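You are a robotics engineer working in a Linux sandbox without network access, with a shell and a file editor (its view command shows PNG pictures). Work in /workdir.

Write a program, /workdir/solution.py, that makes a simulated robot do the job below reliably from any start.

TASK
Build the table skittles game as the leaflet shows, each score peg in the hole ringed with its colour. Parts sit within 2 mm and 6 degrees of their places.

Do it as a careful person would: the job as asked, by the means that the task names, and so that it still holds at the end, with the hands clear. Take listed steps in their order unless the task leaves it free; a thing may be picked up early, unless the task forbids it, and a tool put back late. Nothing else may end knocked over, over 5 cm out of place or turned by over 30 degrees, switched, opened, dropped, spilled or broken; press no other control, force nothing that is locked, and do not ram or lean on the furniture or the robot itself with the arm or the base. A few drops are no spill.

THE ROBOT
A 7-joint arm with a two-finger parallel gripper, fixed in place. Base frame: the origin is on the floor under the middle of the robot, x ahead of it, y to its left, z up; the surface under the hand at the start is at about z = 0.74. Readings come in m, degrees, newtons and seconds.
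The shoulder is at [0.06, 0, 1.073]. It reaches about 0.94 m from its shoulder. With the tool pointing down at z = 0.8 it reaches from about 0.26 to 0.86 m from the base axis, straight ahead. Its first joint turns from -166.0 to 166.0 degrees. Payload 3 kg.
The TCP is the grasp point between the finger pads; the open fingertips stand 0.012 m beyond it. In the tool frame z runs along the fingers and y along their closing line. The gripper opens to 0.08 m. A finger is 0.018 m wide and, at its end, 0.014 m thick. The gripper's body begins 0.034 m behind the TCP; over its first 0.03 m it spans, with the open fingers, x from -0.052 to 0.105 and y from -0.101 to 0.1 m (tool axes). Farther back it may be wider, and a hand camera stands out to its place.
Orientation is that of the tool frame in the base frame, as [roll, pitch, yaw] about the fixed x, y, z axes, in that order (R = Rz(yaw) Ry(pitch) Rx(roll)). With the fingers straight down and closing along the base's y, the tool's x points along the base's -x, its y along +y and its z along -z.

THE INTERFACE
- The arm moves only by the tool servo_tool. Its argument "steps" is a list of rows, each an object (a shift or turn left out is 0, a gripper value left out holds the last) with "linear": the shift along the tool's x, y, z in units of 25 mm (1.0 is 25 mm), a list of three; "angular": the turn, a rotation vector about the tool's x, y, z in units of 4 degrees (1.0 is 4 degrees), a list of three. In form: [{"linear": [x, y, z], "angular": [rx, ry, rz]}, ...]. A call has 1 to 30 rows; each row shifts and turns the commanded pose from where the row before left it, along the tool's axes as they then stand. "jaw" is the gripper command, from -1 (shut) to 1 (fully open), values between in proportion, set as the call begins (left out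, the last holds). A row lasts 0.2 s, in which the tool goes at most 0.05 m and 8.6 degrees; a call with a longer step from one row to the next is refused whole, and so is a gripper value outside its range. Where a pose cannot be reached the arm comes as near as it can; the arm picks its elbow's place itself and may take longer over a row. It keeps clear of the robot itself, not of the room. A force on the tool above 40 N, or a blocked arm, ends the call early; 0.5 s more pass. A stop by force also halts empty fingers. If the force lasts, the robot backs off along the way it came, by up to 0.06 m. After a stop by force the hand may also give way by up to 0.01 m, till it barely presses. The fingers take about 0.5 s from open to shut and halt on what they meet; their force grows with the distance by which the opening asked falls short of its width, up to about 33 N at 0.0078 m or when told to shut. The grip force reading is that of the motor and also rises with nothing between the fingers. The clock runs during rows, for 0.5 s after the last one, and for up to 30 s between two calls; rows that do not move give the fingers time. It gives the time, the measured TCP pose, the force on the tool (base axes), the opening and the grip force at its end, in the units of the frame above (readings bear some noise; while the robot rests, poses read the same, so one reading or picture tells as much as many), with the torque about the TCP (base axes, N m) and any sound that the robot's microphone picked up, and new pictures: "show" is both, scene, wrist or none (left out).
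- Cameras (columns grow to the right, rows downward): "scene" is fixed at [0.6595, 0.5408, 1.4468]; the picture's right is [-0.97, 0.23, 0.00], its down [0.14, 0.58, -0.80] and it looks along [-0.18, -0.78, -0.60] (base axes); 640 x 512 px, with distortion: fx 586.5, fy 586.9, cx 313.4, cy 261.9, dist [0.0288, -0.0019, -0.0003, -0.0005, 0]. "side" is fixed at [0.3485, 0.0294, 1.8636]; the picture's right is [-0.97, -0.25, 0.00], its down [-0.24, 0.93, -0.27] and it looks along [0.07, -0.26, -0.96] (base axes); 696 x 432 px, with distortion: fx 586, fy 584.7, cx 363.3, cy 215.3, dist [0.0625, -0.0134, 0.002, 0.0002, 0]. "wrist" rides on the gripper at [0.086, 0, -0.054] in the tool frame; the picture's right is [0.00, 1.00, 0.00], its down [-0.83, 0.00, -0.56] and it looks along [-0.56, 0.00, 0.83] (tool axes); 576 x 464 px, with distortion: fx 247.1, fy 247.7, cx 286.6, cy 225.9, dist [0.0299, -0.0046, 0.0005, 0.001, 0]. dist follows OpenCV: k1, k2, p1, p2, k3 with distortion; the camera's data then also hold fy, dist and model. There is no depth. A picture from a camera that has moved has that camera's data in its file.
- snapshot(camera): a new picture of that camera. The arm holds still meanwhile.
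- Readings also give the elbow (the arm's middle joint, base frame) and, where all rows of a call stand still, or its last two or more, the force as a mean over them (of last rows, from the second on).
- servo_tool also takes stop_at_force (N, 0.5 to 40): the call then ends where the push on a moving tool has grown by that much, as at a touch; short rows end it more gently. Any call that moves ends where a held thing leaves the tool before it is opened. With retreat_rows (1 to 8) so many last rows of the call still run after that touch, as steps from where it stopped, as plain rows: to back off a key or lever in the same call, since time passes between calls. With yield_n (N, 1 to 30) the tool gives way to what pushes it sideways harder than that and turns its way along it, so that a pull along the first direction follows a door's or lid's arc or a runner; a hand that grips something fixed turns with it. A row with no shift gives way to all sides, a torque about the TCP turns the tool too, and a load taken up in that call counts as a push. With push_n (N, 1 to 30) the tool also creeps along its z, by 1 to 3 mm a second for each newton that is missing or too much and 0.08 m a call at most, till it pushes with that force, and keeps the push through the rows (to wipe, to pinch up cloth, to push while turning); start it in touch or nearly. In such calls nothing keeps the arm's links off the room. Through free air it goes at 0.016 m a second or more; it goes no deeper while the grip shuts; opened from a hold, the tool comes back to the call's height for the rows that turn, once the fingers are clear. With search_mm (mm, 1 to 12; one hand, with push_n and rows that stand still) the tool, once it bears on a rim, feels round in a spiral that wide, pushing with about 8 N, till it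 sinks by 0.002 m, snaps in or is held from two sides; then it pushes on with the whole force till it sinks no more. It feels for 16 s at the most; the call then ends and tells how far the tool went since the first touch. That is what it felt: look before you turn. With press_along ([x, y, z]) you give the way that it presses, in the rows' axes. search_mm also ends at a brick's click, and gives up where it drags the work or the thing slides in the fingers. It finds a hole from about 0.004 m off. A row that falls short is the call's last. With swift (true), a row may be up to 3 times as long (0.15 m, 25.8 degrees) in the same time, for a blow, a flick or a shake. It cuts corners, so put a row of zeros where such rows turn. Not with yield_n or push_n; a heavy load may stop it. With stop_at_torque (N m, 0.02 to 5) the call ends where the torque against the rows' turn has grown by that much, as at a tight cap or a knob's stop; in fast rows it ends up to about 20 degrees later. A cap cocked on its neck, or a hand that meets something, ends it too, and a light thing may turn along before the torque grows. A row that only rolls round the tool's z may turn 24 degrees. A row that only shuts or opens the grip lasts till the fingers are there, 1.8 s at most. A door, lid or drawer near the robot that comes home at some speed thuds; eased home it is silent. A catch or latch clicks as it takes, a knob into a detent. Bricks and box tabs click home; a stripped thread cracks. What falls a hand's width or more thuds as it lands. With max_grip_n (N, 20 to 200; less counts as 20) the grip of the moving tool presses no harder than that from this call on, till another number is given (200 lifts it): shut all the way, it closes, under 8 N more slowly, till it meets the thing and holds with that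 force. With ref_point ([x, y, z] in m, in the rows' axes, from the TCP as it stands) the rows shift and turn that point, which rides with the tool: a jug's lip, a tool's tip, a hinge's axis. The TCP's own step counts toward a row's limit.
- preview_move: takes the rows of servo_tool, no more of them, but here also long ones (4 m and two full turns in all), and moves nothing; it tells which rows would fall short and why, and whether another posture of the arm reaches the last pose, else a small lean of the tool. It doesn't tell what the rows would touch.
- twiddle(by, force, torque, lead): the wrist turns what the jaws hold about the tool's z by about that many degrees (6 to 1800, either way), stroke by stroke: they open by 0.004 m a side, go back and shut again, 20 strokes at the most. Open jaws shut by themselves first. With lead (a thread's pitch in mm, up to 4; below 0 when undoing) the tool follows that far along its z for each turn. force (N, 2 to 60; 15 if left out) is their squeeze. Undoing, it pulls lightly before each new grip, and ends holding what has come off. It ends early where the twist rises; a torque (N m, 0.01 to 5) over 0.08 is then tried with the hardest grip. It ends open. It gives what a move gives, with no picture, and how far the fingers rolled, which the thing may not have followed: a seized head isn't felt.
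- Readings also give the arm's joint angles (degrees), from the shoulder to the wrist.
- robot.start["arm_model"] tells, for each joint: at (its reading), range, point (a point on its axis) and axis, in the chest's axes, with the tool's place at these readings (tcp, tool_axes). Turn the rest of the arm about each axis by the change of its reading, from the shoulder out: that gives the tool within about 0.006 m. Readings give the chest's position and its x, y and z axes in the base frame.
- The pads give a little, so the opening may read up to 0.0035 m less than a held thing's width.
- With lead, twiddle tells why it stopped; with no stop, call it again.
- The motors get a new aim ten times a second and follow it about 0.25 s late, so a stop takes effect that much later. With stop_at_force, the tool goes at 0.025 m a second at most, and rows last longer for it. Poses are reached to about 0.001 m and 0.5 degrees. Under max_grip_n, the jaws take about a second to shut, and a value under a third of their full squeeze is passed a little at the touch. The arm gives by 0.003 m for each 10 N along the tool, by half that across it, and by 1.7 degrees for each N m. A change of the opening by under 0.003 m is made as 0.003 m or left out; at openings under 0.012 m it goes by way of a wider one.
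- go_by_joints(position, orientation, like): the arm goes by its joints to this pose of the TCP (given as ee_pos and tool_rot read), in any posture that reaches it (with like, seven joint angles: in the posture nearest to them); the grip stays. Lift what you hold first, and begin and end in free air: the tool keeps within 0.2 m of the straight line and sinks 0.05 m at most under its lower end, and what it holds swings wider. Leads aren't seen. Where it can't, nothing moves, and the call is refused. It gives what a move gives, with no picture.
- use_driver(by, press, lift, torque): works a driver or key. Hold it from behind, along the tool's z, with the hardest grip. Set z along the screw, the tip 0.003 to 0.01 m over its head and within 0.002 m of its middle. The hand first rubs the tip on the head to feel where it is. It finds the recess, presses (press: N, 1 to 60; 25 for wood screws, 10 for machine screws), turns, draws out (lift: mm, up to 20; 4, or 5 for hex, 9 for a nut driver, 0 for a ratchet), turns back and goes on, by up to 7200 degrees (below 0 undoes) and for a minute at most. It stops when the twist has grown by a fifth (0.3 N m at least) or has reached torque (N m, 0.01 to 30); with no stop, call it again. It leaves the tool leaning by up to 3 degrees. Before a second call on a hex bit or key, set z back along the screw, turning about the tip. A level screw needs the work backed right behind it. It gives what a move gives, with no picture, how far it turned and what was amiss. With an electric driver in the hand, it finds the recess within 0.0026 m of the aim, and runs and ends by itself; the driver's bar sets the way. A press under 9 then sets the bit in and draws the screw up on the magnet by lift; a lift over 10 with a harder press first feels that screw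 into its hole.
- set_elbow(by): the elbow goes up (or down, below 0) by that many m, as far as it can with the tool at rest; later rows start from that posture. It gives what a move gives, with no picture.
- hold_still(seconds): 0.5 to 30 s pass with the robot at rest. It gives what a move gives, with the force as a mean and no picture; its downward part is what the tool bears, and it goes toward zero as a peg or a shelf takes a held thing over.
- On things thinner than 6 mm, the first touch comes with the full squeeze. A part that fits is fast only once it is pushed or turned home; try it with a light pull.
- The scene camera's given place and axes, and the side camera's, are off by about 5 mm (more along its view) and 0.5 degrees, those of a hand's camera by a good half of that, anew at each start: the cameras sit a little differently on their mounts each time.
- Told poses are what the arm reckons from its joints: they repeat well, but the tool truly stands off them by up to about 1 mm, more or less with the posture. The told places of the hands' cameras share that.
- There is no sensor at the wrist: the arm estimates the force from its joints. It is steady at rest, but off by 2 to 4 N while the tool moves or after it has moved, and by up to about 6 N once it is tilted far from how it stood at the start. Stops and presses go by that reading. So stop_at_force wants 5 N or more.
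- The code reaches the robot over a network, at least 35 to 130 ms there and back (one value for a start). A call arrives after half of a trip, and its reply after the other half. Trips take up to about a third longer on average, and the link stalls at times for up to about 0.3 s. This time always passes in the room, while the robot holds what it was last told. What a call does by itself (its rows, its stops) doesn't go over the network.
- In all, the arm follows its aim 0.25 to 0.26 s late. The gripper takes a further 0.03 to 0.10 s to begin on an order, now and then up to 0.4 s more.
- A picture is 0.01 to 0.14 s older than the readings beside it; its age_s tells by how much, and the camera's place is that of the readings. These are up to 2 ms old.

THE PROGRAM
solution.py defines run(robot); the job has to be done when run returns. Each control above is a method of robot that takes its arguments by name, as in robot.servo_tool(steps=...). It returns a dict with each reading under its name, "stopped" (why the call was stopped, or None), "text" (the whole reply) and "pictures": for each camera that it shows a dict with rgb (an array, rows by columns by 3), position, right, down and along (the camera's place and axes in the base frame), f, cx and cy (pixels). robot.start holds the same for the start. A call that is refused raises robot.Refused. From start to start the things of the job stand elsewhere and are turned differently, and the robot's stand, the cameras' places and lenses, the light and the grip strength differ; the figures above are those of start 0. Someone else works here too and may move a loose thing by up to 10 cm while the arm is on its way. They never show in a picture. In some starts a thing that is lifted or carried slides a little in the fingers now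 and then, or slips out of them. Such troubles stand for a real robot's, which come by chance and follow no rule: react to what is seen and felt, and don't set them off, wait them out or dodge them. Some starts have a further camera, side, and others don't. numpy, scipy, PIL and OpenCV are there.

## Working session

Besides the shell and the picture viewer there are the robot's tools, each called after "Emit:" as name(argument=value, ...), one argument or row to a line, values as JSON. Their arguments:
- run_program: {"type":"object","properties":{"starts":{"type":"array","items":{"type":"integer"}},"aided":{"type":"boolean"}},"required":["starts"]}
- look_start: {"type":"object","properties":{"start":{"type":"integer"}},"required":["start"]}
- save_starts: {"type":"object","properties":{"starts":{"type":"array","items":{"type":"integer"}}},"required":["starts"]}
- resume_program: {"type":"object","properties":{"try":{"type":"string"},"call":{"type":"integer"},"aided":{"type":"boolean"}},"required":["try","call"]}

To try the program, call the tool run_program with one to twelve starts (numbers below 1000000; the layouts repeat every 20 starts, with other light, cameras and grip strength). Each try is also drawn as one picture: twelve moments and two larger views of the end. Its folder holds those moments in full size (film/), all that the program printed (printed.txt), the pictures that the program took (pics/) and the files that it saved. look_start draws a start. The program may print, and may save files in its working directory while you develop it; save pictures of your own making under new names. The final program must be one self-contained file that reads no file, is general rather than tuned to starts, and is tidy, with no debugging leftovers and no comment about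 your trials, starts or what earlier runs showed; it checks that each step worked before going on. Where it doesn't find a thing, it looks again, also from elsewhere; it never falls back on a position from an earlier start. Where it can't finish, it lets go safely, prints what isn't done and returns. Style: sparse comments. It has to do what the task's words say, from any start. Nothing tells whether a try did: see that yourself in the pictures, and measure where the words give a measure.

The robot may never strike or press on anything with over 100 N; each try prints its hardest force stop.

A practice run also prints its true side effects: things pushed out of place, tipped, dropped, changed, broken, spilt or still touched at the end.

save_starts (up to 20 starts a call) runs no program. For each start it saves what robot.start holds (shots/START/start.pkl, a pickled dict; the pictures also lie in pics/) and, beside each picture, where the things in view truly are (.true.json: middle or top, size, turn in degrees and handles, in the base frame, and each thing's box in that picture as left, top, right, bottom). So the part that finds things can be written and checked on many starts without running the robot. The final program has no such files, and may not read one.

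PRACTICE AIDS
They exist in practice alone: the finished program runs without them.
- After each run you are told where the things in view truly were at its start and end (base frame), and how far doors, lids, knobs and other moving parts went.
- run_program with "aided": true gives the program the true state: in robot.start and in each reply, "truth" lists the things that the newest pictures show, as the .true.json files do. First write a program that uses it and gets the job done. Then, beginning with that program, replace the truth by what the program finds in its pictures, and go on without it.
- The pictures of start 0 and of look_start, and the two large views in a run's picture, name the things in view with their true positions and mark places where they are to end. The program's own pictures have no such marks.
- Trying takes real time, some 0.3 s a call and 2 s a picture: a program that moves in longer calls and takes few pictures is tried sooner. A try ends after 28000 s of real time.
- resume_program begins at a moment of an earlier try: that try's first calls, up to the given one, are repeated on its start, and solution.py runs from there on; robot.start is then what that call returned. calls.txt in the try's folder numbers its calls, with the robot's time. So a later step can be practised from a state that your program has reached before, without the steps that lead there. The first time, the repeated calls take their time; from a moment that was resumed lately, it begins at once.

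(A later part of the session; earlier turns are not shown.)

```bash
cd /workdir; cat dev/src/c_view.py
```

```text
# ---------------------------------------------------------------- pictures

# Light, hue and warmth of each material as against the mat, from shade to full light.
COLOURS = {
    "mat": [(-1.5, 0.01, 0.02), (0.3, 0, -0.01)],
    "table": [(-0.3, 0.1, 0.33), (0.3, 0.08, 0.22), (0.55, 0.062, 0.14), (1, 0.052, 0.11)],
    "paper": [(0.3, 0.01, 0.07), (1, 0.01, 0.06)],
    "board": [(-0.4, -0.04, 0.46), (0.45, -0.03, 0.3), (0.65, -0.015, 0.22), (1, -0.01, 0.19)],
    "beech": [(-0.5, 0.01, 0.66), (0.4, -0.01, 0.46), (0.8, -0.01, 0.32)],
    "post": [(-2.4, 0.3, 0.84), (-1.1, 0.17, 0.77), (-0.1, 0.15, 0.53), (0.15, 0.15, 0.48)],
    "rail": [(-0.95, 0.2, 0.97), (-0.45, 0.16, 0.92), (0.2, 0.1, 0.71), (0.65, 0.06, 0.56)],
    "ivory": [(-0.7, 0.025, 0.48), (-0.4, 0.015, 0.39), (0.3, 0.01, 0.31), (0.6, 0.01, 0.2), (1, 0.015, 0.15)],
    "king": [(-1.7, 0.8, 1.52), (-0.8, 0.62, 1.45), (-0.2, 0.56, 1.17), (0.25, 0.46, 0.88)],
    "red": [(-2.1, 1, 1.15), (-1.6, 1.3, 1.5), (-1.2, 1.32, 1.75), (-0.7, 1.24, 1.59), (0.2, 0.72, 0.78)],
    "blue": [(-2.1, 0.5, -0.65), (-1.6, 0.43, -1), (-1.1, 0.2, -1.15), (-0.35, 0.17, -1.12), (0.25, 0.11, -0.82)],
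    "green": [(-1.2, -0.74, -0.23), (0.3, -0.45, -0.11)],
}
ALIKE = {("ivory", "board"): 0.1, ("ivory", "paper"): 0.3, ("beech", "board"): 0.5, ("paper", "mat"): 0}
TINTS = sorted({kind.tint for kind in KINDS.values()})
GAMMA = 2.2


def told_camera(picture):
    axes = np.c_[picture["right"], picture["down"], picture["along"]]
    return pose(np.array(picture["position"]) * 1000, Rotation.from_matrix(axes).as_matrix())


def sample(image, uv, border=cv2.BORDER_REPLICATE, how=cv2.INTER_LINEAR):
    """The image's values at a 2-d array of pixel places."""
    uv = np.clip(uv, -3000, 3000).astype(np.float32)
    return cv2.remap(image, uv, None, how, borderMode=border)


class View:
    """A picture and where it was taken from."""

    def __init__(self, picture, camera, tool=None, width=0.0, lighting=None):
        self.lighting, self.colours, self.inverse = lighting, None, inv(camera)
        self.picture, self.camera, self.tool, self.width = picture, camera, tool, width
        self.rgb = np.asarray(picture["rgb"], np.float32) / 255
        self.free = np.zeros(self.rgb.shape[:2], np.uint8)
        self.free[3:-3, 3:-3] = 1
        if tool is not None:
            boxes = hand_boxes(width)[:7]
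            boxes[6, 0, 2] = -50
            for low, high in boxes:
                self.paint(self.free, apply(tool, corners(low - 0.7, high + 0.7)), 0)

    @property
    def eye(self):
        return self.camera[:3, 3]

    def corrected(self, frame, mount):
        """The same picture after corrections to the bench frame and the camera's mount."""
        return View(self.picture, inv(frame) @ self.camera @ mount, inv(frame) @ self.tool, self.width, self.lighting)

    def lens(self, q):
        """Pixel places of points given in the camera's frame."""
        p = self.picture
        k1, k2, p1, p2, k3 = map(float, p.get("dist", np.zeros(5)))
        depth = np.maximum(q[..., 2], 1)
        x, y = q[..., 0] / depth, q[..., 1] / depth
        r = np.minimum(x * x + y * y, 3)
        gain = 1 + r * (k1 + r * (k2 + r * k3))
        xy = np.clip(x * y, -3, 3)
        u = x * gain + 2 * p1 * xy + p2 * (r + 2 * np.minimum(x * x, 3))
        v = y * gain + 2 * p2 * xy + p1 * (r + 2 * np.minimum(y * y, 3))
        return np.stack([u * p["f"] + p["cx"], v * p.get("fy", p["f"]) + p["cy"]], -1)

    def pixels(self, points):
        camera = self.camera.astype(points.dtype) if points.dtype == np.float32 else self.camera
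        return self.lens((points - camera[:3, 3]) @ camera[:3, :3])

    def paint(self, image, points, value):
        """Fills the convex hull of the points' images."""
        uv = np.clip(self.pixels(points), -3000, 3000)
        hull = cv2.convexHull(np.round(uv * 8).astype(np.int32))
        cv2.fillConvexPoly(image, hull, value, shift=3)

    def at(self, image, uv):
        flat = np.reshape(uv, (-1, 1, 2))
        if not len(flat):
            return np.zeros(uv.shape[:-1] + image.shape[2:], image.dtype)
        how = cv2.INTER_NEAREST if image.dtype == np.uint8 else cv2.INTER_LINEAR
        values = sample(image, uv if uv.ndim == 3 else flat, cv2.BORDER_CONSTANT, how)
        return values.reshape(uv.shape[:-1] + image.shape[2:])

    def mat_colour(self):
        """The mat's colour in this picture, or None where too little of it shows."""
        x, y = np.meshgrid(np.arange(MAT[0][0] + 9, MAT[1][0], 9), np.arange(MAT[0][1] + 9, MAT[1][1], 9))
        points = np.stack([x, y, np.full_like(x, MAT_TOP)], -1).astype(float)
        uv = self.pixels(points)
        rgb = self.at(self.rgb, uv)[(self.at(self.free, uv) > 0) & ((abs(x) > 135) | (y < -110))]
        rgb = rgb[rgb[:, 0] < rgb[:, 1] * 1.1]
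        return np.median(rgb, 0) if len(rgb) > 60 else None

    def tones(self, grey):
        """Light, hue and warmth of each pixel as against the mat's usual colour."""
        mat = self.mat_colour()
        if mat is not None:
            grey = grey * np.clip(mat[1] / grey[1], 0.7, 1.4)
        r, g, b = cv2.split(np.log((cv2.GaussianBlur(self.rgb, (0, 0), 0.8) + 0.03) / np.float32(grey + 0.03)))
        return (r + g + b) / 3, r - 2 * g + b, r - b

    def likeness(self, tint):
        """For each pixel, how surely it shows this material (0 to 255)."""
        if self.colours is None:
            grey, cast = self.lighting
            light, hue, warmth = self.tones(grey)
            hue, warmth = (v - float(c) * ramp(light, -0.4, 0.4) for v, c in zip((hue, warmth), cast))
            step = np.clip((light + 3) * 50, 0, 255).astype(np.uint8)
            level = np.arange(256) / 50 - 3
            blown = ramp(np.maximum(self.rgb[..., 0], self.rgb[..., 2]), 0.95, 1) * 0.06
            match = {}
            for name, knots in COLOURS.items():
                lights, hues, warmths = np.array(knots).T
                h, w = np.interp(level, lights, hues), np.interp(level, lights, warmths)
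                beyond = (level - np.clip(level, lights[0], lights[-1])) / 0.15
                loose = 0.018 + 0.1 * abs(h) + 0.02 * abs(w) + 0.03 * np.maximum(-level - 0.5, 0)
                h, w, beyond, loose, wide = (cv2.LUT(step, np.float32(v)) for v in
                                             (h, w, beyond, loose, 0.05 + 0.08 * abs(w)))
                miss = ((hue - h) / (loose + blown)) ** 2 + ((warmth - w) / (wide + blown * 2)) ** 2
                match[name] = cv2.pow(1 + (miss + beyond ** 2) / 8, -5)
            self.colours = {}
            for name in [*TINTS, "paper", "green"]:
                rivals = [m * ALIKE.get((name, n), 1) for n, m in match.items() if n != name]
                share = match[name] / (match[name] + np.max(rivals, 0) + 0.003)
                self.colours[name] = (share * 255).astype(np.uint8)
            # Ivory is hard to tell from the board by its colour, but it is paler than what lies around.
            raised = ramp(cv2.morphologyEx(light, cv2.MORPH_TOPHAT, np.ones((35, 35), np.uint8)), 0.05, 0.3)
            self.colours["pale"] = np.uint8(raised * cv2.add(self.colours["ivory"], self.colours["paper"]))
            # The top is beech with a green band; the holder and the rack are beech too.
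            wood, limit = self.colours["beech"], np.full_like(self.free, 255)
            band = np.minimum(self.colours.pop("green"), cv2.dilate(wood, np.ones((7, 7), np.uint8)))
            for low, high in [HOLDER, *RACK]:
                self.paint(limit, corners(np.subtract(low, 1.5), np.add(high, 1.5)), 100)
            self.colours["beech"] = np.minimum(np.maximum(wood, band), limit)
        return self.colours[tint]

    def clear_of(self, place, others):
        """Where the picture is covered neither by the hand nor by things nearer than place."""
        free = self.free.copy()
        limit = norm(place - self.eye)
        for shape, T in others:
            middle = apply(T, shape.middle)
            if norm(middle - self.eye) < limit and (middle - self.eye) @ self.camera[:3, 2] > 20:
                for hull in shape.hulls:
                    self.paint(free, apply(T, hull), 0)
        return cv2.erode(free, np.ones((3, 3), np.uint8))


def read_lighting(views, board):
    """The mat's colour, and the cast in hue and warmth that the light gives to the board."""
    grey = np.median([c for c in map(View.mat_colour, views) if c is not None], 0)
    face = apply(board, BOARD.skin[BOARD.skin[:, 2] == BOARD_TOP] * [0.9, 0.9, 1])
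    light, hue, warmth = np.vstack([
        view.at(np.dstack(view.tones(grey)), view.pixels(face))[view.at(view.free, view.pixels(face)) > 0]
        for view in views]).T
    lights, hues, warmths = np.array(COLOURS["board"]).T
    return grey, np.median([hue - np.interp(light, lights, hues), warmth - np.interp(light, lights, warmths)], 1)


def edge_profiles(view, uv, normal, reach, polarity):
    """How strong an edge lies at each offset along the normals."""
    offsets = np.arange(-reach - 2, reach + 2.01, 0.25)
    along = normal[:, ::-1] * [1, -1]
    line = uv[:, None] + normal[:, None] * offsets[:, None]
    colour = sum(sample(view.rgb, line + along[:, None] * k, how=cv2.INTER_CUBIC)
                 for k in (-0.8, 0, 0.8)) / 3
    # Blur acts on the light itself, so edges keep their places only with the gamma undone.
    light = np.maximum(colour, 0.02) ** GAMMA
    slope = ndimage.gaussian_filter1d(light, 2.0, axis=1, order=1) * 4
    slope /= GAMMA * ndimage.uniform_filter1d(light, 41, axis=1) ** (1 - 1 / GAMMA)
    if polarity is None:
        strength = np.maximum(slope[..., 1], 0) * 1.7
    else:
        grey = slope.mean(-1, keepdims=True)
        strength = norm(grey + (slope - grey) * 2, axis=-1)
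    return offsets, strength, line


def fit(shape, views, placed, sigma, reaches, masks=None, tint=None):
    """Fits a shape's edges to pictures.

    placed(x, view) is the shape's pose in the camera's frame; sigma is the prior spread of x.
    Returns x and, for each view, the share of edge points that found an edge and their number.
    """
    # A last unknown is by how many pixels light and shade make the shape seem swollen.
    sigma = np.r_[sigma, 0.5]
    x = np.zeros(len(sigma))
    masks = masks or [view.free for view in views]
    for reach in reaches:
        slopes, strengths, owner = [], [], []
        for k, (view, mask) in enumerate(zip(views, masks)):
            T = placed(x[:-1], view)
            points, across, rim = shape.outline(inv(T)[:3, 3])
            uv = view.lens(apply(T, points))
            keep = view.at(mask, uv) > 0
            if not keep.any():
                continue
            points, across, rim, uv = points[keep], across[keep], rim[keep], uv[keep]
            sight = points - inv(T)[:3, 3]
            along = view.lens(apply(T, points + 0.05 * unit(np.cross(sight, across)))) - uv
            normal = unit(along[:, ::-1] * [1, -1])
            outward = view.lens(apply(T, points + 0.05 * across)) - uv
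            normal *= np.sign((normal * outward).sum(1) + 1e-12)[:, None]
            moved = [view.lens(apply(placed(x[:-1] + d, view), points)) for d in np.eye(len(x) - 1) * 0.01]
            slopes.append(np.stack([((m - uv) * normal).sum(1) * 100 for m in moved] + [np.ones(len(uv))], 1))
            offsets, strength, line = edge_profiles(view, uv + normal * x[-1], normal, reach, tint)
            if tint is not None:
                like = view.at(view.likeness(tint), line) / 255
                inner, outer = np.roll(like, 6, 1), np.roll(like, -6, 1)
                gate = (0.15 + 0.85 * inner) * (1 - 0.6 * outer)
                strength = strength * np.where(rim[:, None], gate, np.maximum(inner, outer) * 0.7 + 0.1)
            strengths.append(strength)
            owner.append(np.full(len(uv), k))
        if not slopes:
            return x[:-1], np.zeros(len(views)), np.zeros(len(views))
        J, S, owner = np.vstack(slopes), np.vstack(strengths), np.concatenate(owner)
        before, peak, after = S[:, 7:-9], S[:, 8:-8], S[:, 9:-7]
        where = offsets[8:-8] + 0.125 * np.clip(
            (before - after) / np.minimum(before - 2 * peak + after, -1e-9), -1, 1)
        worth = np.where((peak >= before) & (peak > after), peak / (peak + 0.04), 0)
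        step, rows = np.zeros(len(x)), np.arange(len(J))
        for spread in reach * np.array([0.7, 0.5, 0.35, 0.25, 0.2]):
            miss = where - (J @ step)[:, None]
            vote = worth / (1 + (miss / spread) ** 2)
            best = vote.argmax(1)
            weight = vote[rows, best] * worth[rows, best] / (1 + (miss[rows, best] / spread) ** 2)
            weight = weight / (0.35 * max(reach, 1.5)) ** 2
            step = np.linalg.solve(J.T @ (J * weight[:, None]) + np.diag(sigma ** -2),
                                   J.T @ (weight * where[rows, best]) - x / sigma ** 2)
        x = x + step
    met = (ramp(worth, 0.12, 0.35) * (abs(where - (J @ step)[:, None]) < 0.7)).max(1)
    count = np.bincount(owner, minlength=len(views))
    fit.swell = x[-1]  # DEV
    return x[:-1], np.bincount(owner, met, len(views)) / np.maximum(count, 1), count


def ground_map(view, centre, half, step, height):
    """The picture as seen from straight above, at this height."""
    ticks = np.arange(-half, half + step / 2, step)
    x, y = np.meshgrid(centre[0] + ticks, centre[1] + ticks)
    uv = view.pixels(np.stack([x, y, np.full_like(x, height)], -1))
    return sample(view.rgb, uv), view.at(view.free, uv)


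def board_pattern(step, yaw):
    """Brightness and colourfulness of the board from above, turned by yaw."""
    fine = np.full((361, 361, 2), (0.3, 0), np.float32)
    fine[81:280, 56:305] = 0.85, 0
    for x, y in SOCKETS:
        fine[169 + y:192 + y, 169 + x:192 + x, 0] = 0.4
    for x, y in RINGED:
        cv2.circle(fine, (180 + x, 180 + y), 8, (0.35, 1), -1)
        for i in range(4):
            cv2.circle(fine, (180 + x + 13 * i, 180 + y), 3, (0.1, 0), -1)
    mask = np.zeros((361, 361, 1), np.float32)
    mask[63:298, 32:329] = 1
    half = int(185 / step)
    M = cv2.getRotationMatrix2D((180, 180), -yaw, 1 / step)
    M[:, 2] += half - 180
    fine = np.dstack([cv2.GaussianBlur(fine, (0, 0), step * 0.6), mask])
    return cv2.warpAffine(fine, M, (2 * half + 1,) * 2)


def spot_board(view, centre, half, height, step):
    """The likeliest pose of the board within half of centre, and how well it matches."""
    rgb, free = ground_map(view, centre, half + 185, step, height)
    grey = rgb.mean(-1)
    grey = np.where(free > 0, grey, grey[free > 0].mean() if free.any() else 0).astype(np.float32)
    vivid = (rgb[..., 0] - rgb[..., 1:].max(-1)).clip(0) + (rgb[..., 2] - rgb[..., 0]).clip(0)
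    vivid = (vivid - cv2.blur(vivid, (int(60 / step),) * 2)) * free

    def match(yaw):
        light, paint, mask = cv2.split(board_pattern(step, yaw))
        light = (light - (light * mask).sum() / mask.sum()) * mask
        mean, power, cross, rings = (cv2.matchTemplate(a, b, cv2.TM_CCORR) for a, b in (
            (grey, mask), (grey * grey, mask), (grey, light), (vivid, paint)))
        spread = np.sqrt(np.maximum(power - mean ** 2 / mask.sum(), mask.sum() * 0.01))
        score = cross / spread / norm(light) + np.clip(rings / paint.sum(), -0.2, 0.2)
        row, column = np.unravel_index(score.argmax(), score.shape)
        return score[row, column], yaw, (np.array([column, row]) - (len(score) - 1) / 2) * step

    best = max(map(match, range(0, 360, 6)), key=lambda m: m[0])
    score, yaw, offset = max(map(match, best[1] + np.arange(-4, 5)), key=lambda m: m[0])
    return pose(np.r_[centre[:2] + offset, height - BOARD_TOP]) @ spin(Z, yaw), score


def spot_mat(views):
    """The pose of the mat, which is thought to lie near the origin."""
    for place in sorted(itertools.product(range(-100, 101, 50), repeat=2), key=norm):
        def moved(x):
            return shift(*(place + x[:2])) @ spin(Z, x[2])

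        x, met, count = fit(MAT_RIM, views, lambda x, v: v.inverse @ moved(x), (20, 20, 3), (30, 20, 12, 6, 3, 2))
        if met @ count > 0.55 * count.sum():
            return moved(x)
    return np.eye(4)


def read_rings(views, board):
    """The names of the pegs that belong in the two ringed holes."""
    redness = []
    for hole in RINGED:
        ring = apply(board, [np.r_[hole, BOARD_TOP] + bearing(t) * 6 for t in range(0, 360, 20)])
        red, _, blue = np.vstack([view.at(view.rgb, view.pixels(ring)) for view in views]).T
        redness.append((red - blue).mean())
    return ["blue peg", "red peg"] if redness[0] < redness[1] else ["red peg", "blue peg"]
```

```bash
cd /workdir; cat dev/src/d_parts.py
```

```text
# ---------------------------------------------------------------- finding the parts

class Part:
    def __init__(self, name, T):
        self.name, self.pose = name, T
        _, self.shape, self.tint, self.rests = KINDS[name]
        self.met = self.quality = 0.0  # the share of its edges that a fit found; that times its colour's cover
        self.seat = None  # the number of its seat, once it is there
        self.inspected = False  # whether it has been seen from close by where it now is
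        self.doubts = 0  # how often a picture from above has not shown it there

    @property
    def middle(self):
        return apply(self.pose, self.shape.middle)

    @property
    def skin(self):
        return apply(self.pose, self.shape.skin)

    @property
    def tilt(self):
        """How far it is tipped from standing as it does in the game."""
        return min(angle((self.pose @ S)[:3, 2], Z) for S in self.shape.symmetries[:4])

    @property
    def is_tricky(self):
        """Whether pictures from afar tell too little to take it by."""
        return self.name == "post" or self.tilt > 0.5 or self.quality < 0.45

    def gap(self, other):
        return cKDTree(self.skin).query(other.skin)[0].min()

    def apart(self, T):
        """How far its surface would move on going to the pose T."""
        points = self.shape.middle * [[0], [2]] if self.shape.round else self.shape.hulls[0]
        return min(norm(apply(T @ S, points) - apply(self.pose, points), axis=1).max()
                   for S in self.shape.symmetries[:4])

    def overlaps(self, other):
        core = (self.shape.skin - self.shape.middle) * 0.8 + self.shape.middle
        inside = other.shape.depth(apply(inv(other.pose) @ self.pose, core)) > 0
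        return inside.mean() > 0.1 or norm(self.middle - other.middle) < 8

    def masks(self, views, others):
        return [v.clear_of(self.middle, [(p.shape, p.pose) for p in others if p is not self])
                for v in views]

    def cover(self, view, mask):
        """How much of the part's place shows its colour, and how much of that place is in view."""
        core = self.shape.skin[::3]
        core = core - unit((core - self.shape.middle) * [1, 1, 0.5]) * 2
        uv = view.pixels(apply(self.pose, core))
        seen = view.at(mask, uv) > 0
        return view.at(view.likeness(self.tint), uv)[seen].sum() / 255 / max(seen.sum(), 1), seen.mean()

    def covers(self, views, others):
        """The cover in each view that has most of the part's place in sight."""
        return [cover for cover, seen in map(self.cover, views, self.masks(views, others)) if seen > 0.6]

    def is_there(self, views, others):
        """Whether the views show the part at its pose."""
        found = Part(self.name, self.pose)
        found.refit(views, (2, 2, 1, 2, 2, 2), (4, 3, 2, 1.5), [p for p in others if p is not self])
        NOTE.append("%s(%.1f q%.2f m%.2f)" % (self.name[:2], self.apart(found.pose), found.quality, found.met))  # DEV
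        return found.met > 0.43 and self.apart(found.pose) < 4

    def best_views(self, views, count):
        """Near views that show the part from differing sides."""
        views = [v for v in views if (v.at(v.free, v.pixels(self.skin[::7])) > 0).mean() > 0.6]
        worth = np.array([1 / norm(v.eye - self.middle) for v in views])
        rays = np.array([unit(v.eye - self.middle) for v in views])
        chosen = []
        for _ in range(min(count, len(views))):
            k = worth.argmax()
            chosen.append(views[k])
            worth *= 0.5 + 0.5 * ramp(norm(rays - rays[k], axis=1), 0, 0.6)
            worth[k] = 0
        return chosen

    def refit(self, views, sigma, reaches, others=(), axes=None):
        """Fits the pose to the views; sigma is the prior spread along and about the axes."""
        T, masks = self.pose, self.masks(views, others)
        axes = pose(self.middle) if axes is None else axes
        free, back = np.flatnonzero(sigma), inv(axes) @ T

        def moved(x):
            return axes @ motion(np.bincount(free, x, 6)) @ back

        x, met, count = fit(self.shape, views, lambda x, v: v.inverse @ moved(x),
                            np.array(sigma)[free], reaches, masks, self.tint)
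        self.pose = moved(x)
        cover = np.array([self.cover(v, m)[0] for v, m in zip(views, masks)])
        self.quality = (met * cover) @ count / max(count.sum(), 40)
        self.met = met @ count / max(count.sum(), 1)
        return self.quality

    def converge(self, views, others, board):
        """Fits a roughly known pose, starting afresh from poses nearby while the fit is poor."""
        views, first, middle = self.best_views(views, 5), self.pose, self.middle
        yaw = 4 if self.tint == "rail" else 30
        starts = [about(middle, spin(Z, turn)) @ first for turn in (0, yaw, -yaw)]
        if self.tint == "rail":
            starts += [first @ about(self.shape.middle, spin(X, roll)) for roll in (25, -25)]
        if self.shape.round and 75 < self.tilt < 105:
            starts += [about(middle, spin(Z, turn)) @ first @ shift(z=along)
                       for turn, along in ((180, 0), (180, 12), (180, -12), (0, 12), (0, -12))]
        for step in (bearing(t) * 7 for t in range(0, 360, 60)):
            starts.append(pose(step + Z * (ground(middle + step, board) - ground(middle, board))) @ first)
        best = -1, first
        for k, self.pose in enumerate(starts):
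            self.refit(views, (5, 5, 2.5, 4, 4, 5), (5, 3, 2), others)
            best = max(best, (self.quality, self.pose), key=lambda b: b[0])
            if best[0] > 0.55 or (k == 2 and best[0] < 0.12):
                break
        self.quality, self.pose = best

    def refine(self, views, others):
        if self.name == "post":
            self.find_grooves(views, others)
        self.refit(views, (3, 3, 2, 4, 4, 4), (3, 2, 1.5), others)
        self.settle()

    def settle(self, slack=2.0):
        """Puts the part exactly into the resting pose that it is near, if there is one."""
        if self.shape.round:
            facing = spin(Z, heading(self.pose[:3, 2]) + 90)
            self.pose = pose(self.pose[:3, 3]) @ facing @ spin(X, self.tilt)
            turn = facing @ spin(X, min(self.rests, key=lambda t: abs(t - self.tilt)))
        else:
            up = max(np.vstack([self.pose[:3, :3].T, -self.pose[:3, :3].T]), key=lambda a: a[2])
            turn = swing(up, Z) @ pose((0, 0, 0), self.pose[:3, :3])
        T = resting(self.shape, *self.middle[:2], 0, turn)
        lift = self.middle[2] - apply(T, self.shape.middle)[2]
        if self.apart(shift(z=lift) @ T) < slack:
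            level = min((0, MAT_TOP, BOARD_TOP), key=lambda z: abs(z - lift))
            self.pose = shift(z=level if abs(level - lift) < slack else lift) @ T

    def find_grooves(self, views, others=()):
        """Turns a post's pose to put its grooves where they show."""
        contrast, weight = np.zeros((2, len(GROOVE_PROBES)))
        for view, mask in zip(views, self.masks(views, others)):
            light = np.log(view.rgb[..., :2].mean(-1) + 0.03)
            for k, (points, normal) in enumerate(GROOVE_PROBES):
                points = apply(self.pose, points)
                facing = unit(view.eye - points[0, 0]) @ self.pose[:3, :3] @ normal
                uv = view.pixels(points)
                if facing > 0.25 and view.at(mask, uv).all():
                    *mouth, left, right = view.at(light, uv).mean(1)
                    w = (facing * 250 / norm(view.eye - self.middle)) ** 2
                    contrast[k] += w * min(max(min(left, right) - min(mouth), max(mouth) - max(left, right)), 0.5)
                    weight[k] += w
        sign = (contrast - 0.2 * weight) / np.maximum(weight, 0.6)
        scores = [sign @ [POST.depth(apply(inv(T), points[0, 0] - normal)) < 0
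                          for points, normal in GROOVE_PROBES] for T in POST_TURNS]
        self.pose = self.pose @ POST_TURNS[np.argmax(scores)]
        self.sure, self.scores = np.diff(np.sort(scores))[-1], scores  # DEV


POST_TURNS = [about(POST.middle, spin(X, flip) @ spin(Z, yaw))
              for flip in (0, 180) for yaw in (0, 90, 180, 270)]


def groove_probes():
    """Places on a post where a groove may open, as lines across its mouth and beside it, with their normal."""
    patches = [([(11, 0, z) for z in (3, 5, 7)], X), ([(11, 0, z) for z in (41, 43, 45)], X),
               ([(11, 0, z) for z in (18, 24, 30)], X),
               ([(x, 0, 48) for x in (7.5, 8, 8.5)], Z), ([(x, 0, 0) for x in (7.5, 8, 8.5)], -Z)]
    return [(apply(T, np.array(line) + Y * np.array([0, -1.5, 1.5, -3, 3, -7.6, 7.6])[:, None, None]), T[:3, :3] @ normal)
            for T in POST_TURNS[:4] for line, normal in patches]


GROOVE_PROBES = groove_probes()


def spot_leaflet(views):
    """The pose of the leaflet's sheet from its lower edge, or None if it is not near the mat."""
    total, weight = 0, 0
    x, y = np.meshgrid(np.arange(-450, 450, 3.0), np.arange(128, 420, 3.0))
    for view in views:
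        uv = view.pixels(np.stack([x, y, np.full_like(x, 3)], -1))
        total = total + view.at(view.likeness("paper") * view.free, uv) / 255
        weight = weight + view.at(view.free, uv)
    paper = np.float32(total / np.maximum(weight, 1))
    grid = np.stack([*np.meshgrid(*[np.arange(-240, 241, 3.0)] * 2), np.zeros((161, 161))], -1)
    best = 0.15, None
    for yaw in range(-30, 31):
        u, v, _ = np.moveaxis(apply(spin(Z, -yaw), grid), -1, 0)
        inside = (abs(u) < LEAFLET[1][0]) & (v > 0) & (v < 15)
        beside = (abs(u) < LEAFLET[1][0] + 25) & (abs(v) < 15) & ~inside
        score = cv2.filter2D(paper, -1, np.float32(inside / inside.sum() - beside / beside.sum()),
                             borderType=cv2.BORDER_CONSTANT)
        k = np.unravel_index(score.argmax(), score.shape)
        if score[k] > best[0]:
            best = score[k], shift(x[k], y[k]) @ spin(Z, yaw) @ LEAFLET_LEAN
    spot_leaflet.score = best[0]  # DEV
    return best[1]


def evidence(views, points, tints):
    """For each material, how well all views agree on it at each height over a grid of points."""
    total = np.zeros((len(LAYERS), *points.shape[:2], len(tints) + 1), np.float32)
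    for view in views:
        planes = np.dstack([view.likeness(tint) * view.free for tint in tints] + [view.free * 255])
        for k, z in enumerate(LAYERS):
            layer = np.float32(points + Z * z)
            nearness = 1 / (((layer - np.float32(view.eye)) ** 2).sum(-1, keepdims=True) / 9e4 + 0.5)
            total[k] += sample(planes, view.pixels(layer), cv2.BORDER_CONSTANT) * nearness
    share = ramp(total[..., :-1] / (total[..., -1:] + 10), 0.3, 0.85) * ramp(total[..., -1:], 100, 300)
    return {tint: np.ascontiguousarray(share[..., k]) for k, tint in enumerate(tints)}


GRID, LAYER = 3.0, 4.5
LAYERS = np.arange(LAYER / 2, 104, LAYER)
LEANS = 30, 50, 65, 80, 110


def likely_poses(shape, tilt, points, level, volume):
    """Where a shape resting at this tilt best fills the evidence, with none of it beside."""
    length = np.ptp(shape.skin, axis=0).max()
    half = int(length / 2 / GRID + 4)
    ticks = np.arange(-half, half + 1) * GRID
    grid = np.stack(np.meshgrid(LAYERS[:16], ticks, ticks, indexing="ij")[::-1], -1)
    areas = []
    for base in np.unique(level):
        layers = volume[int(base / LAYER):]
        filled = np.nonzero((level == base) & (layers.max(0) > 0.3))
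        if len(filled[0]):
            areas.append((base, layers, tuple(slice(max(v.min() - half, 0), v.max() + half + 1) for v in filled)))
    best, yaws = np.zeros((2, *level.shape), np.float32)
    span = (360 if tilt else 1) if shape.round else 90 if shape is POST and not tilt else 180
    for yaw in np.arange(0, span, 4 if length > 100 else 15):
        depth = shape.depth(apply(inv(resting(shape, 0, 0, 0, spin(Z, yaw) @ spin(X, tilt))), grid))
        inside = depth > 0.5
        beside = (depth < -3.5) & (depth > -9) & inside.any((1, 2))[:, None, None]
        kernel = np.float32(inside / inside.sum() - beside / beside.sum())
        for base, layers, box in areas:
            score = sum(cv2.filter2D(layer[box], -1, k, borderType=cv2.BORDER_CONSTANT)
                        for layer, k in zip(layers, kernel) if k.any()) * (level[box] == base)
            yaws[box][score > best[box]] = yaw
            best[box] = np.maximum(best[box], score)
    peaks = sorted(zip(*np.nonzero((best == ndimage.maximum_filter(best, 7)) & (best > 0.15))),
                   key=lambda p: -best[p])
    return [resting(shape, *points[p][:2], level[p], spin(Z, yaws[p]) @ spin(X, tilt)) for p in peaks]


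def erase(volume, points, part):
    """Takes out of the evidence what this part accounts for."""
    near = over(points, part.skin.min(0) - 4, part.skin.max(0) + 4)
    depth = part.shape.depth(apply(inv(part.pose), points[near] + Z * LAYERS[:, None, None]))
    volume[:, near] *= depth < -3


def detect(views, wanted, low, high, bench, known):
    """Finds up to the wanted number of each kind between low and high, apart from those known."""
    x, y = np.meshgrid(np.arange(low[0], high[0], GRID), np.arange(low[1], high[1], GRID))
    points = np.stack([x, y, np.zeros_like(x)], -1)
    volumes = evidence(views, points, sorted({KINDS[name].tint for name in wanted} | {"pale"}))
    level = ground(points, bench.board)
    room = np.all([box_distance(points, *box) > 3 for box in SIDE_BOARDS], axis=0)
    if bench.leaflet is not None:
        room &= box_distance(apply(inv(bench.leaflet), points), (-215, -5, -20), (215, 400, 400)) > 0
    found = list(known)
    for name, count in wanted.items():
        _, shape, tint, rests = KINDS[name]
        choice = []
        # What is not plainly found at rest may lie close to others or lean on something.
        for tilts, cue, enough in ((rests, tint, 0.45), (rests + LEANS, "pale" if tint == "ivory" else tint, 0.2)):
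            volume = volumes[cue] * room
            for part in found:
                if part.tint == tint:
                    erase(volume, points, part)
            for tilt in tilts:
                parts = [Part(name, T) for T in likely_poses(shape, tilt, points, level, volume)]
                for part in [p for p in parts if not any(map(p.overlaps, found))][:count + 3]:
                    part.converge(views, found, bench.board)
                    choice.append(part)
            for part in sorted(choice, key=lambda p: -p.quality):
                if count and part.quality > enough and not any(map(part.overlaps, found)):
                    found.append(part)
                    count -= 1
            if not count:
                break
        detect.log = getattr(detect, "log", [])[-200:] + choice  # DEV
    for part in found[len(known):]:
        part.refine(part.best_views(views, 7), found)
    return found[len(known):]
```

```bash
cd /workdir; cat dev/src/e_arm.py
```

```text
# ---------------------------------------------------------------- the arm

DOWN = np.diag([-1.0, 1, -1, 1])


def hand_pose(place, yaw, lean=(0, 0, 0)):
    """The tool pointing down with its camera looking along the heading yaw, then leant over."""
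    return motion(np.r_[place, lean]) @ spin(Z, yaw) @ DOWN


def lean_and_yaw(T):
    lean = swing(-Z, T[:3, 2])
    return twist(lean)[3:], heading(-(inv(lean) @ T)[:3, 0])


class Chain:
    """The arm's kinematics in the base frame, for many postures at once."""

    def __init__(self, start):
        model = start["arm_model"]
        chest = pose(np.array(start["chest position"]) * 1000, np.array(start["chest axes"]).T)
        self.zero = np.array(model["at"])
        self.low, self.high = np.array(model["range"], float).T + [[5, 5, 5, 23, 5, 6, 14], [-5] * 6 + [-14]]
        self.points = apply(chest, np.array(model["point"]) * 1000)
        self.axes = unit(np.array(model["axis"]) @ chest[:3, :3].T)
        self.tool = chest @ pose(np.array(model["tcp"]) * 1000, np.array(model["tool_axes"]).T)
        self.cross = np.array([np.cross(np.eye(3), a) for a in self.axes])
        self.shoulder = self.points[0]

    def forward(self, q):
        """Tool axes, tool place, and each joint's axis and point."""
        R, p = np.tile(np.eye(3), (len(q), 1, 1)), np.zeros((len(q), 3))
        axes, points = [], []
        for t, a, o, K in zip(np.radians(q - self.zero).T, self.axes, self.points, self.cross):
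            axes.append(R @ a)
            points.append(R @ o + p)
            t = t[:, None, None]
            R = R @ (np.eye(3) + np.sin(t) * K + (1 - np.cos(t)) * (K @ K))
            p = points[-1] - R @ o
        return R @ self.tool[:3, :3], R @ self.tool[:3, 3] + p, np.stack(axes, 1), np.stack(points, 1)

    def natural(self, T):
        turn = heading(T[:3, 3] - 200 * T[:3, 2] - self.shoulder)
        middle = (self.low[6] + self.high[6]) / 2
        return np.array([turn, 25, 0, 110, 0, 45, middle + wrap(turn - lean_and_yaw(T)[1] - middle)])

    def solve(self, poses):
        """Postures for these poses with the elbow up, and whether they reach them."""
        q = np.array([self.natural(T) for T in poses])
        for i in range(24):
            q = np.clip(q, self.low, self.high)
            R, p, axes, points = self.forward(q)
            error = np.c_[(poses[:, :3, 3] - p) / 400,
                          Rotation.from_matrix(poses[:, :3, :3] @ R.transpose(0, 2, 1)).as_rotvec()]
            J = np.concatenate([np.cross(axes, p[:, None] - points) / 400, axes], 2)
            J[:, 2] = 0
            solver = J @ inv(J.transpose(0, 2, 1) @ J + np.eye(6) * 2e-4)
            dq = np.degrees(solver @ error[..., None])[..., 0]
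            q = q + dq / np.maximum(abs(dq).max(1, keepdims=True) / 20, 1)
        return q, (norm(error[:, :3], axis=1) < 1 / 400) & (norm(error[:, 3:], axis=1) < 0.006)


class Arm:
    """Moves the tool to poses in the bench frame and takes pictures."""

    def __init__(self, robot):
        self.robot, self.chain = robot, Chain(robot.start)
        self.frame = np.eye(4)
        self.read(robot.start)
        self.aim = self.reached
        self.mount = inv(self.reached) @ told_camera(robot.start["pictures"]["wrist"])
        self.lighting = None

    def read(self, reply):
        self.reply, self.seen = reply, None
        self.calls = getattr(self, "calls", -1) + 1  # DEV
        turn = Rotation.from_euler("xyz", reply["tool_rot"], degrees=True)
        self.reached = pose(np.array(reply["ee_pos"]) * 1000, turn.as_matrix())
        self.joints = np.array(reply["joint angles"])
        self.width = reply["width"] * 1000

    @property
    def tool(self):
        return inv(self.frame) @ self.reached

    @property
    def goal(self):
        return inv(self.frame) @ self.aim

    @property  # DEV
    def force(self):  # DEV
        return np.array(self.reply.get("mean force", self.reply["wrist_force"])) @ self.frame[:3, :3]  # DEV
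  # DEV
    @property
    def shoulder(self):
        return apply(inv(self.frame), self.chain.shoulder)

    def solve(self, poses):
        return self.chain.solve(self.frame @ np.array(poses))

    def follow(self, path, opening=None, look=False, rest=1, **options):
        """Runs through the poses, one row each. Returns why the arm stopped early, if it did."""
        path = [self.frame @ T for T in path]
        path += [path[-1] if path else self.aim] * rest
        if opening is not None:
            options["jaw"] = float(np.clip(opening / 40 - 1, -1, 1))
        while path:
            leg, path = [self.aim] + path[:30], path[30:]
            steps = [twist(inv(A) @ B) for A, B in zip(leg, leg[1:])]
            rows = [{"linear": (s[:3] / 25).tolist(), "angular": (s[3:] / 4).tolist()} for s in steps]
            self.read(self.robot.servo_tool(steps=rows, show="wrist" if look and not path else "none", **options))
            self.aim, stopped = leg[-1], self.reply["stopped"]
            if stopped: NOTE.append("[%s]" % stopped[:60] if "force" not in stopped[:60] else "")  # DEV
            if stopped or "push_n" in options:
                self.aim = self.reached
                if "row's line" in (stopped or ""):
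                    way = [blend(A, B, s) for A, B in zip(leg, leg[1:]) for s in np.linspace(0, 1, 21)]
                    self.aim = min(way, key=lambda T: norm(twist(inv(T) @ self.reached)))
                return stopped
        return None

    def pressing(self, force):
        """The options that make a call press straight down."""
        return {"push_n": force, "press_along": (-self.tool[2, :3]).tolist()}

    def line(self, A, B, step=40.0, yaw_turn=None):
        """Poses from A to B, at most step apart."""
        (lean_a, yaw_a), (lean_b, yaw_b) = lean_and_yaw(A), lean_and_yaw(B)
        turn = wrap(yaw_b - yaw_a) if yaw_turn is None else yaw_turn
        count = int(max(norm(B[:3, 3] - A[:3, 3]) / step, (abs(turn) + norm(lean_b - lean_a)) / 8)) + 1
        return [hand_pose(A[:3, 3] + (B[:3, 3] - A[:3, 3]) * s, yaw_a + turn * s,
                          lean_a + (lean_b - lean_a) * s) for s in np.arange(1, count + 1) / count]

    def move(self, T, step=40.0, **options):
        return self.follow(self.line(self.goal, T, step), **options)

    def crossing(self, T, clear):
        """The lowest clear way across to above T, turning and leaning in the order that suits the wrist."""
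        def way(height, turn, upright):
            first, last = (shift(z=max(height - P[2, 3], 0)) @ P for P in (self.goal, T))
            A, B = (hand_pose(P[:3, 3], lean_and_yaw(P)[1]) if u else P for P, u in zip((first, last), upright))
            nearest = min(340, *(norm((P[:3, 3] - self.shoulder)[:2]) for P in (A, B)))
            across = self.line(A, B, 35, turn)
            for P in across:
                out = (P[:3, 3] - self.shoulder) * [1, 1, 0]
                P[:3, 3] += unit(out) * max(nearest - norm(out), 0)
            return [first] + self.line(first, A) * upright[0] + across + self.line(B, last) * upright[1]

        def roughness(manner):
            q, reached = self.solve(way(160, *manner))
            return (abs(np.diff(q, axis=0, prepend=[self.joints])).max(1) ** 2).sum() + 300 * (~reached).sum()

        turn = (lean_and_yaw(T)[1] - lean_and_yaw(self.goal)[1]) % 360
        uprights = itertools.product(*(range(1 + (P[2, 2] > -0.95)) for P in (self.goal, T)))
        manner = min(itertools.product((turn, turn - 360), uprights), key=roughness)
        for height in range(100, 400, 10):
            path = way(height, *manner)
            if clear(path):
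                break
        return path

    def travel(self, T, clear, opening=None, look=False, above=0):
        """Goes up, across and down to T, or stays at least this far above T if above is given."""
        T = shift(z=above) @ T
        path = self.crossing(T, clear)
        stopped = None
        if path[0][2, 3] > self.goal[2, 3] + 1:
            stopped = self.move(path[0], 25, rest=0)
        stopped = stopped or self.follow(path[1:], opening, rest=0)
        posture = self.solve([path[-1]])[0][0]
        if not stopped and (above or not self.near(path[-1]) or abs(self.joints - posture).max() > 22):
            self.take_posture(posture)
        if above:
            T = next((P for P in (shift(z=h) @ T for h in range(0, 300, 5)) if clear([P])), path[-1])
        stopped = stopped or self.move(T, 30, look=look, rest=2)
        if stopped or not self.near(T, 3):
            print("   TRAVEL", stopped, twist(inv(T) @ self.tool), self.joints, posture)  # DEV
            raise Trouble(stopped or "the arm did not get where it was sent")

    def take_posture(self, joints):
        """Brings the elbow back up and the tool exactly to its aim; both wander as rows add up."""
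        turn = Rotation.from_matrix(self.aim[:3, :3]).as_euler("xyz", degrees=True)
        before, miss = self.joints, twist(inv(self.aim) @ self.reached)  # DEV
        try:
            self.read(self.robot.go_by_joints(position=(self.aim[:3, 3] / 1000).tolist(),
                                              orientation=turn.tolist(), like=joints.tolist()))
            if self.reply["stopped"]:
                self.aim = self.reached
                raise Trouble(self.reply["stopped"])
        except self.robot.Refused:
            print("   REFUSED", __import__("sys").exc_info()[1])  # DEV
            self.read(self.robot.set_elbow(by=0.2))
        if abs(before - joints).max() > 70 or abs(miss).max() > 4: print("   posture", miss.round(), before.round(), joints.round(), self.joints.round())  # DEV

    def near(self, T, slack=1):
        miss = twist(inv(T) @ self.tool) / slack
        return norm(miss[:3]) < 2.5 and norm(miss[3:]) < 1.5

    def view(self):
        """The hand camera's picture from the present pose."""
        if "wrist" not in self.reply["pictures"]:
            self.follow([], look=True)
        if self.seen is None:
            log_view(self)  # DEV
            self.seen = View(self.reply["pictures"]["wrist"], self.tool @ self.mount, self.tool, self.width, self.lighting)
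        return self.seen

    def sight(self, target, yaw, tilt, distance):
        """The tool pose from which the camera looks at target along this heading and tilt."""
        along = bearing(yaw) * np.sin(np.radians(tilt)) - Z * np.cos(np.radians(tilt))
        down = np.cross(along, bearing(yaw + 90))
        return frame_of(target - along * distance, along, down) @ inv(self.mount)

    def outward(self, place):
        return heading(place - self.shoulder)
```

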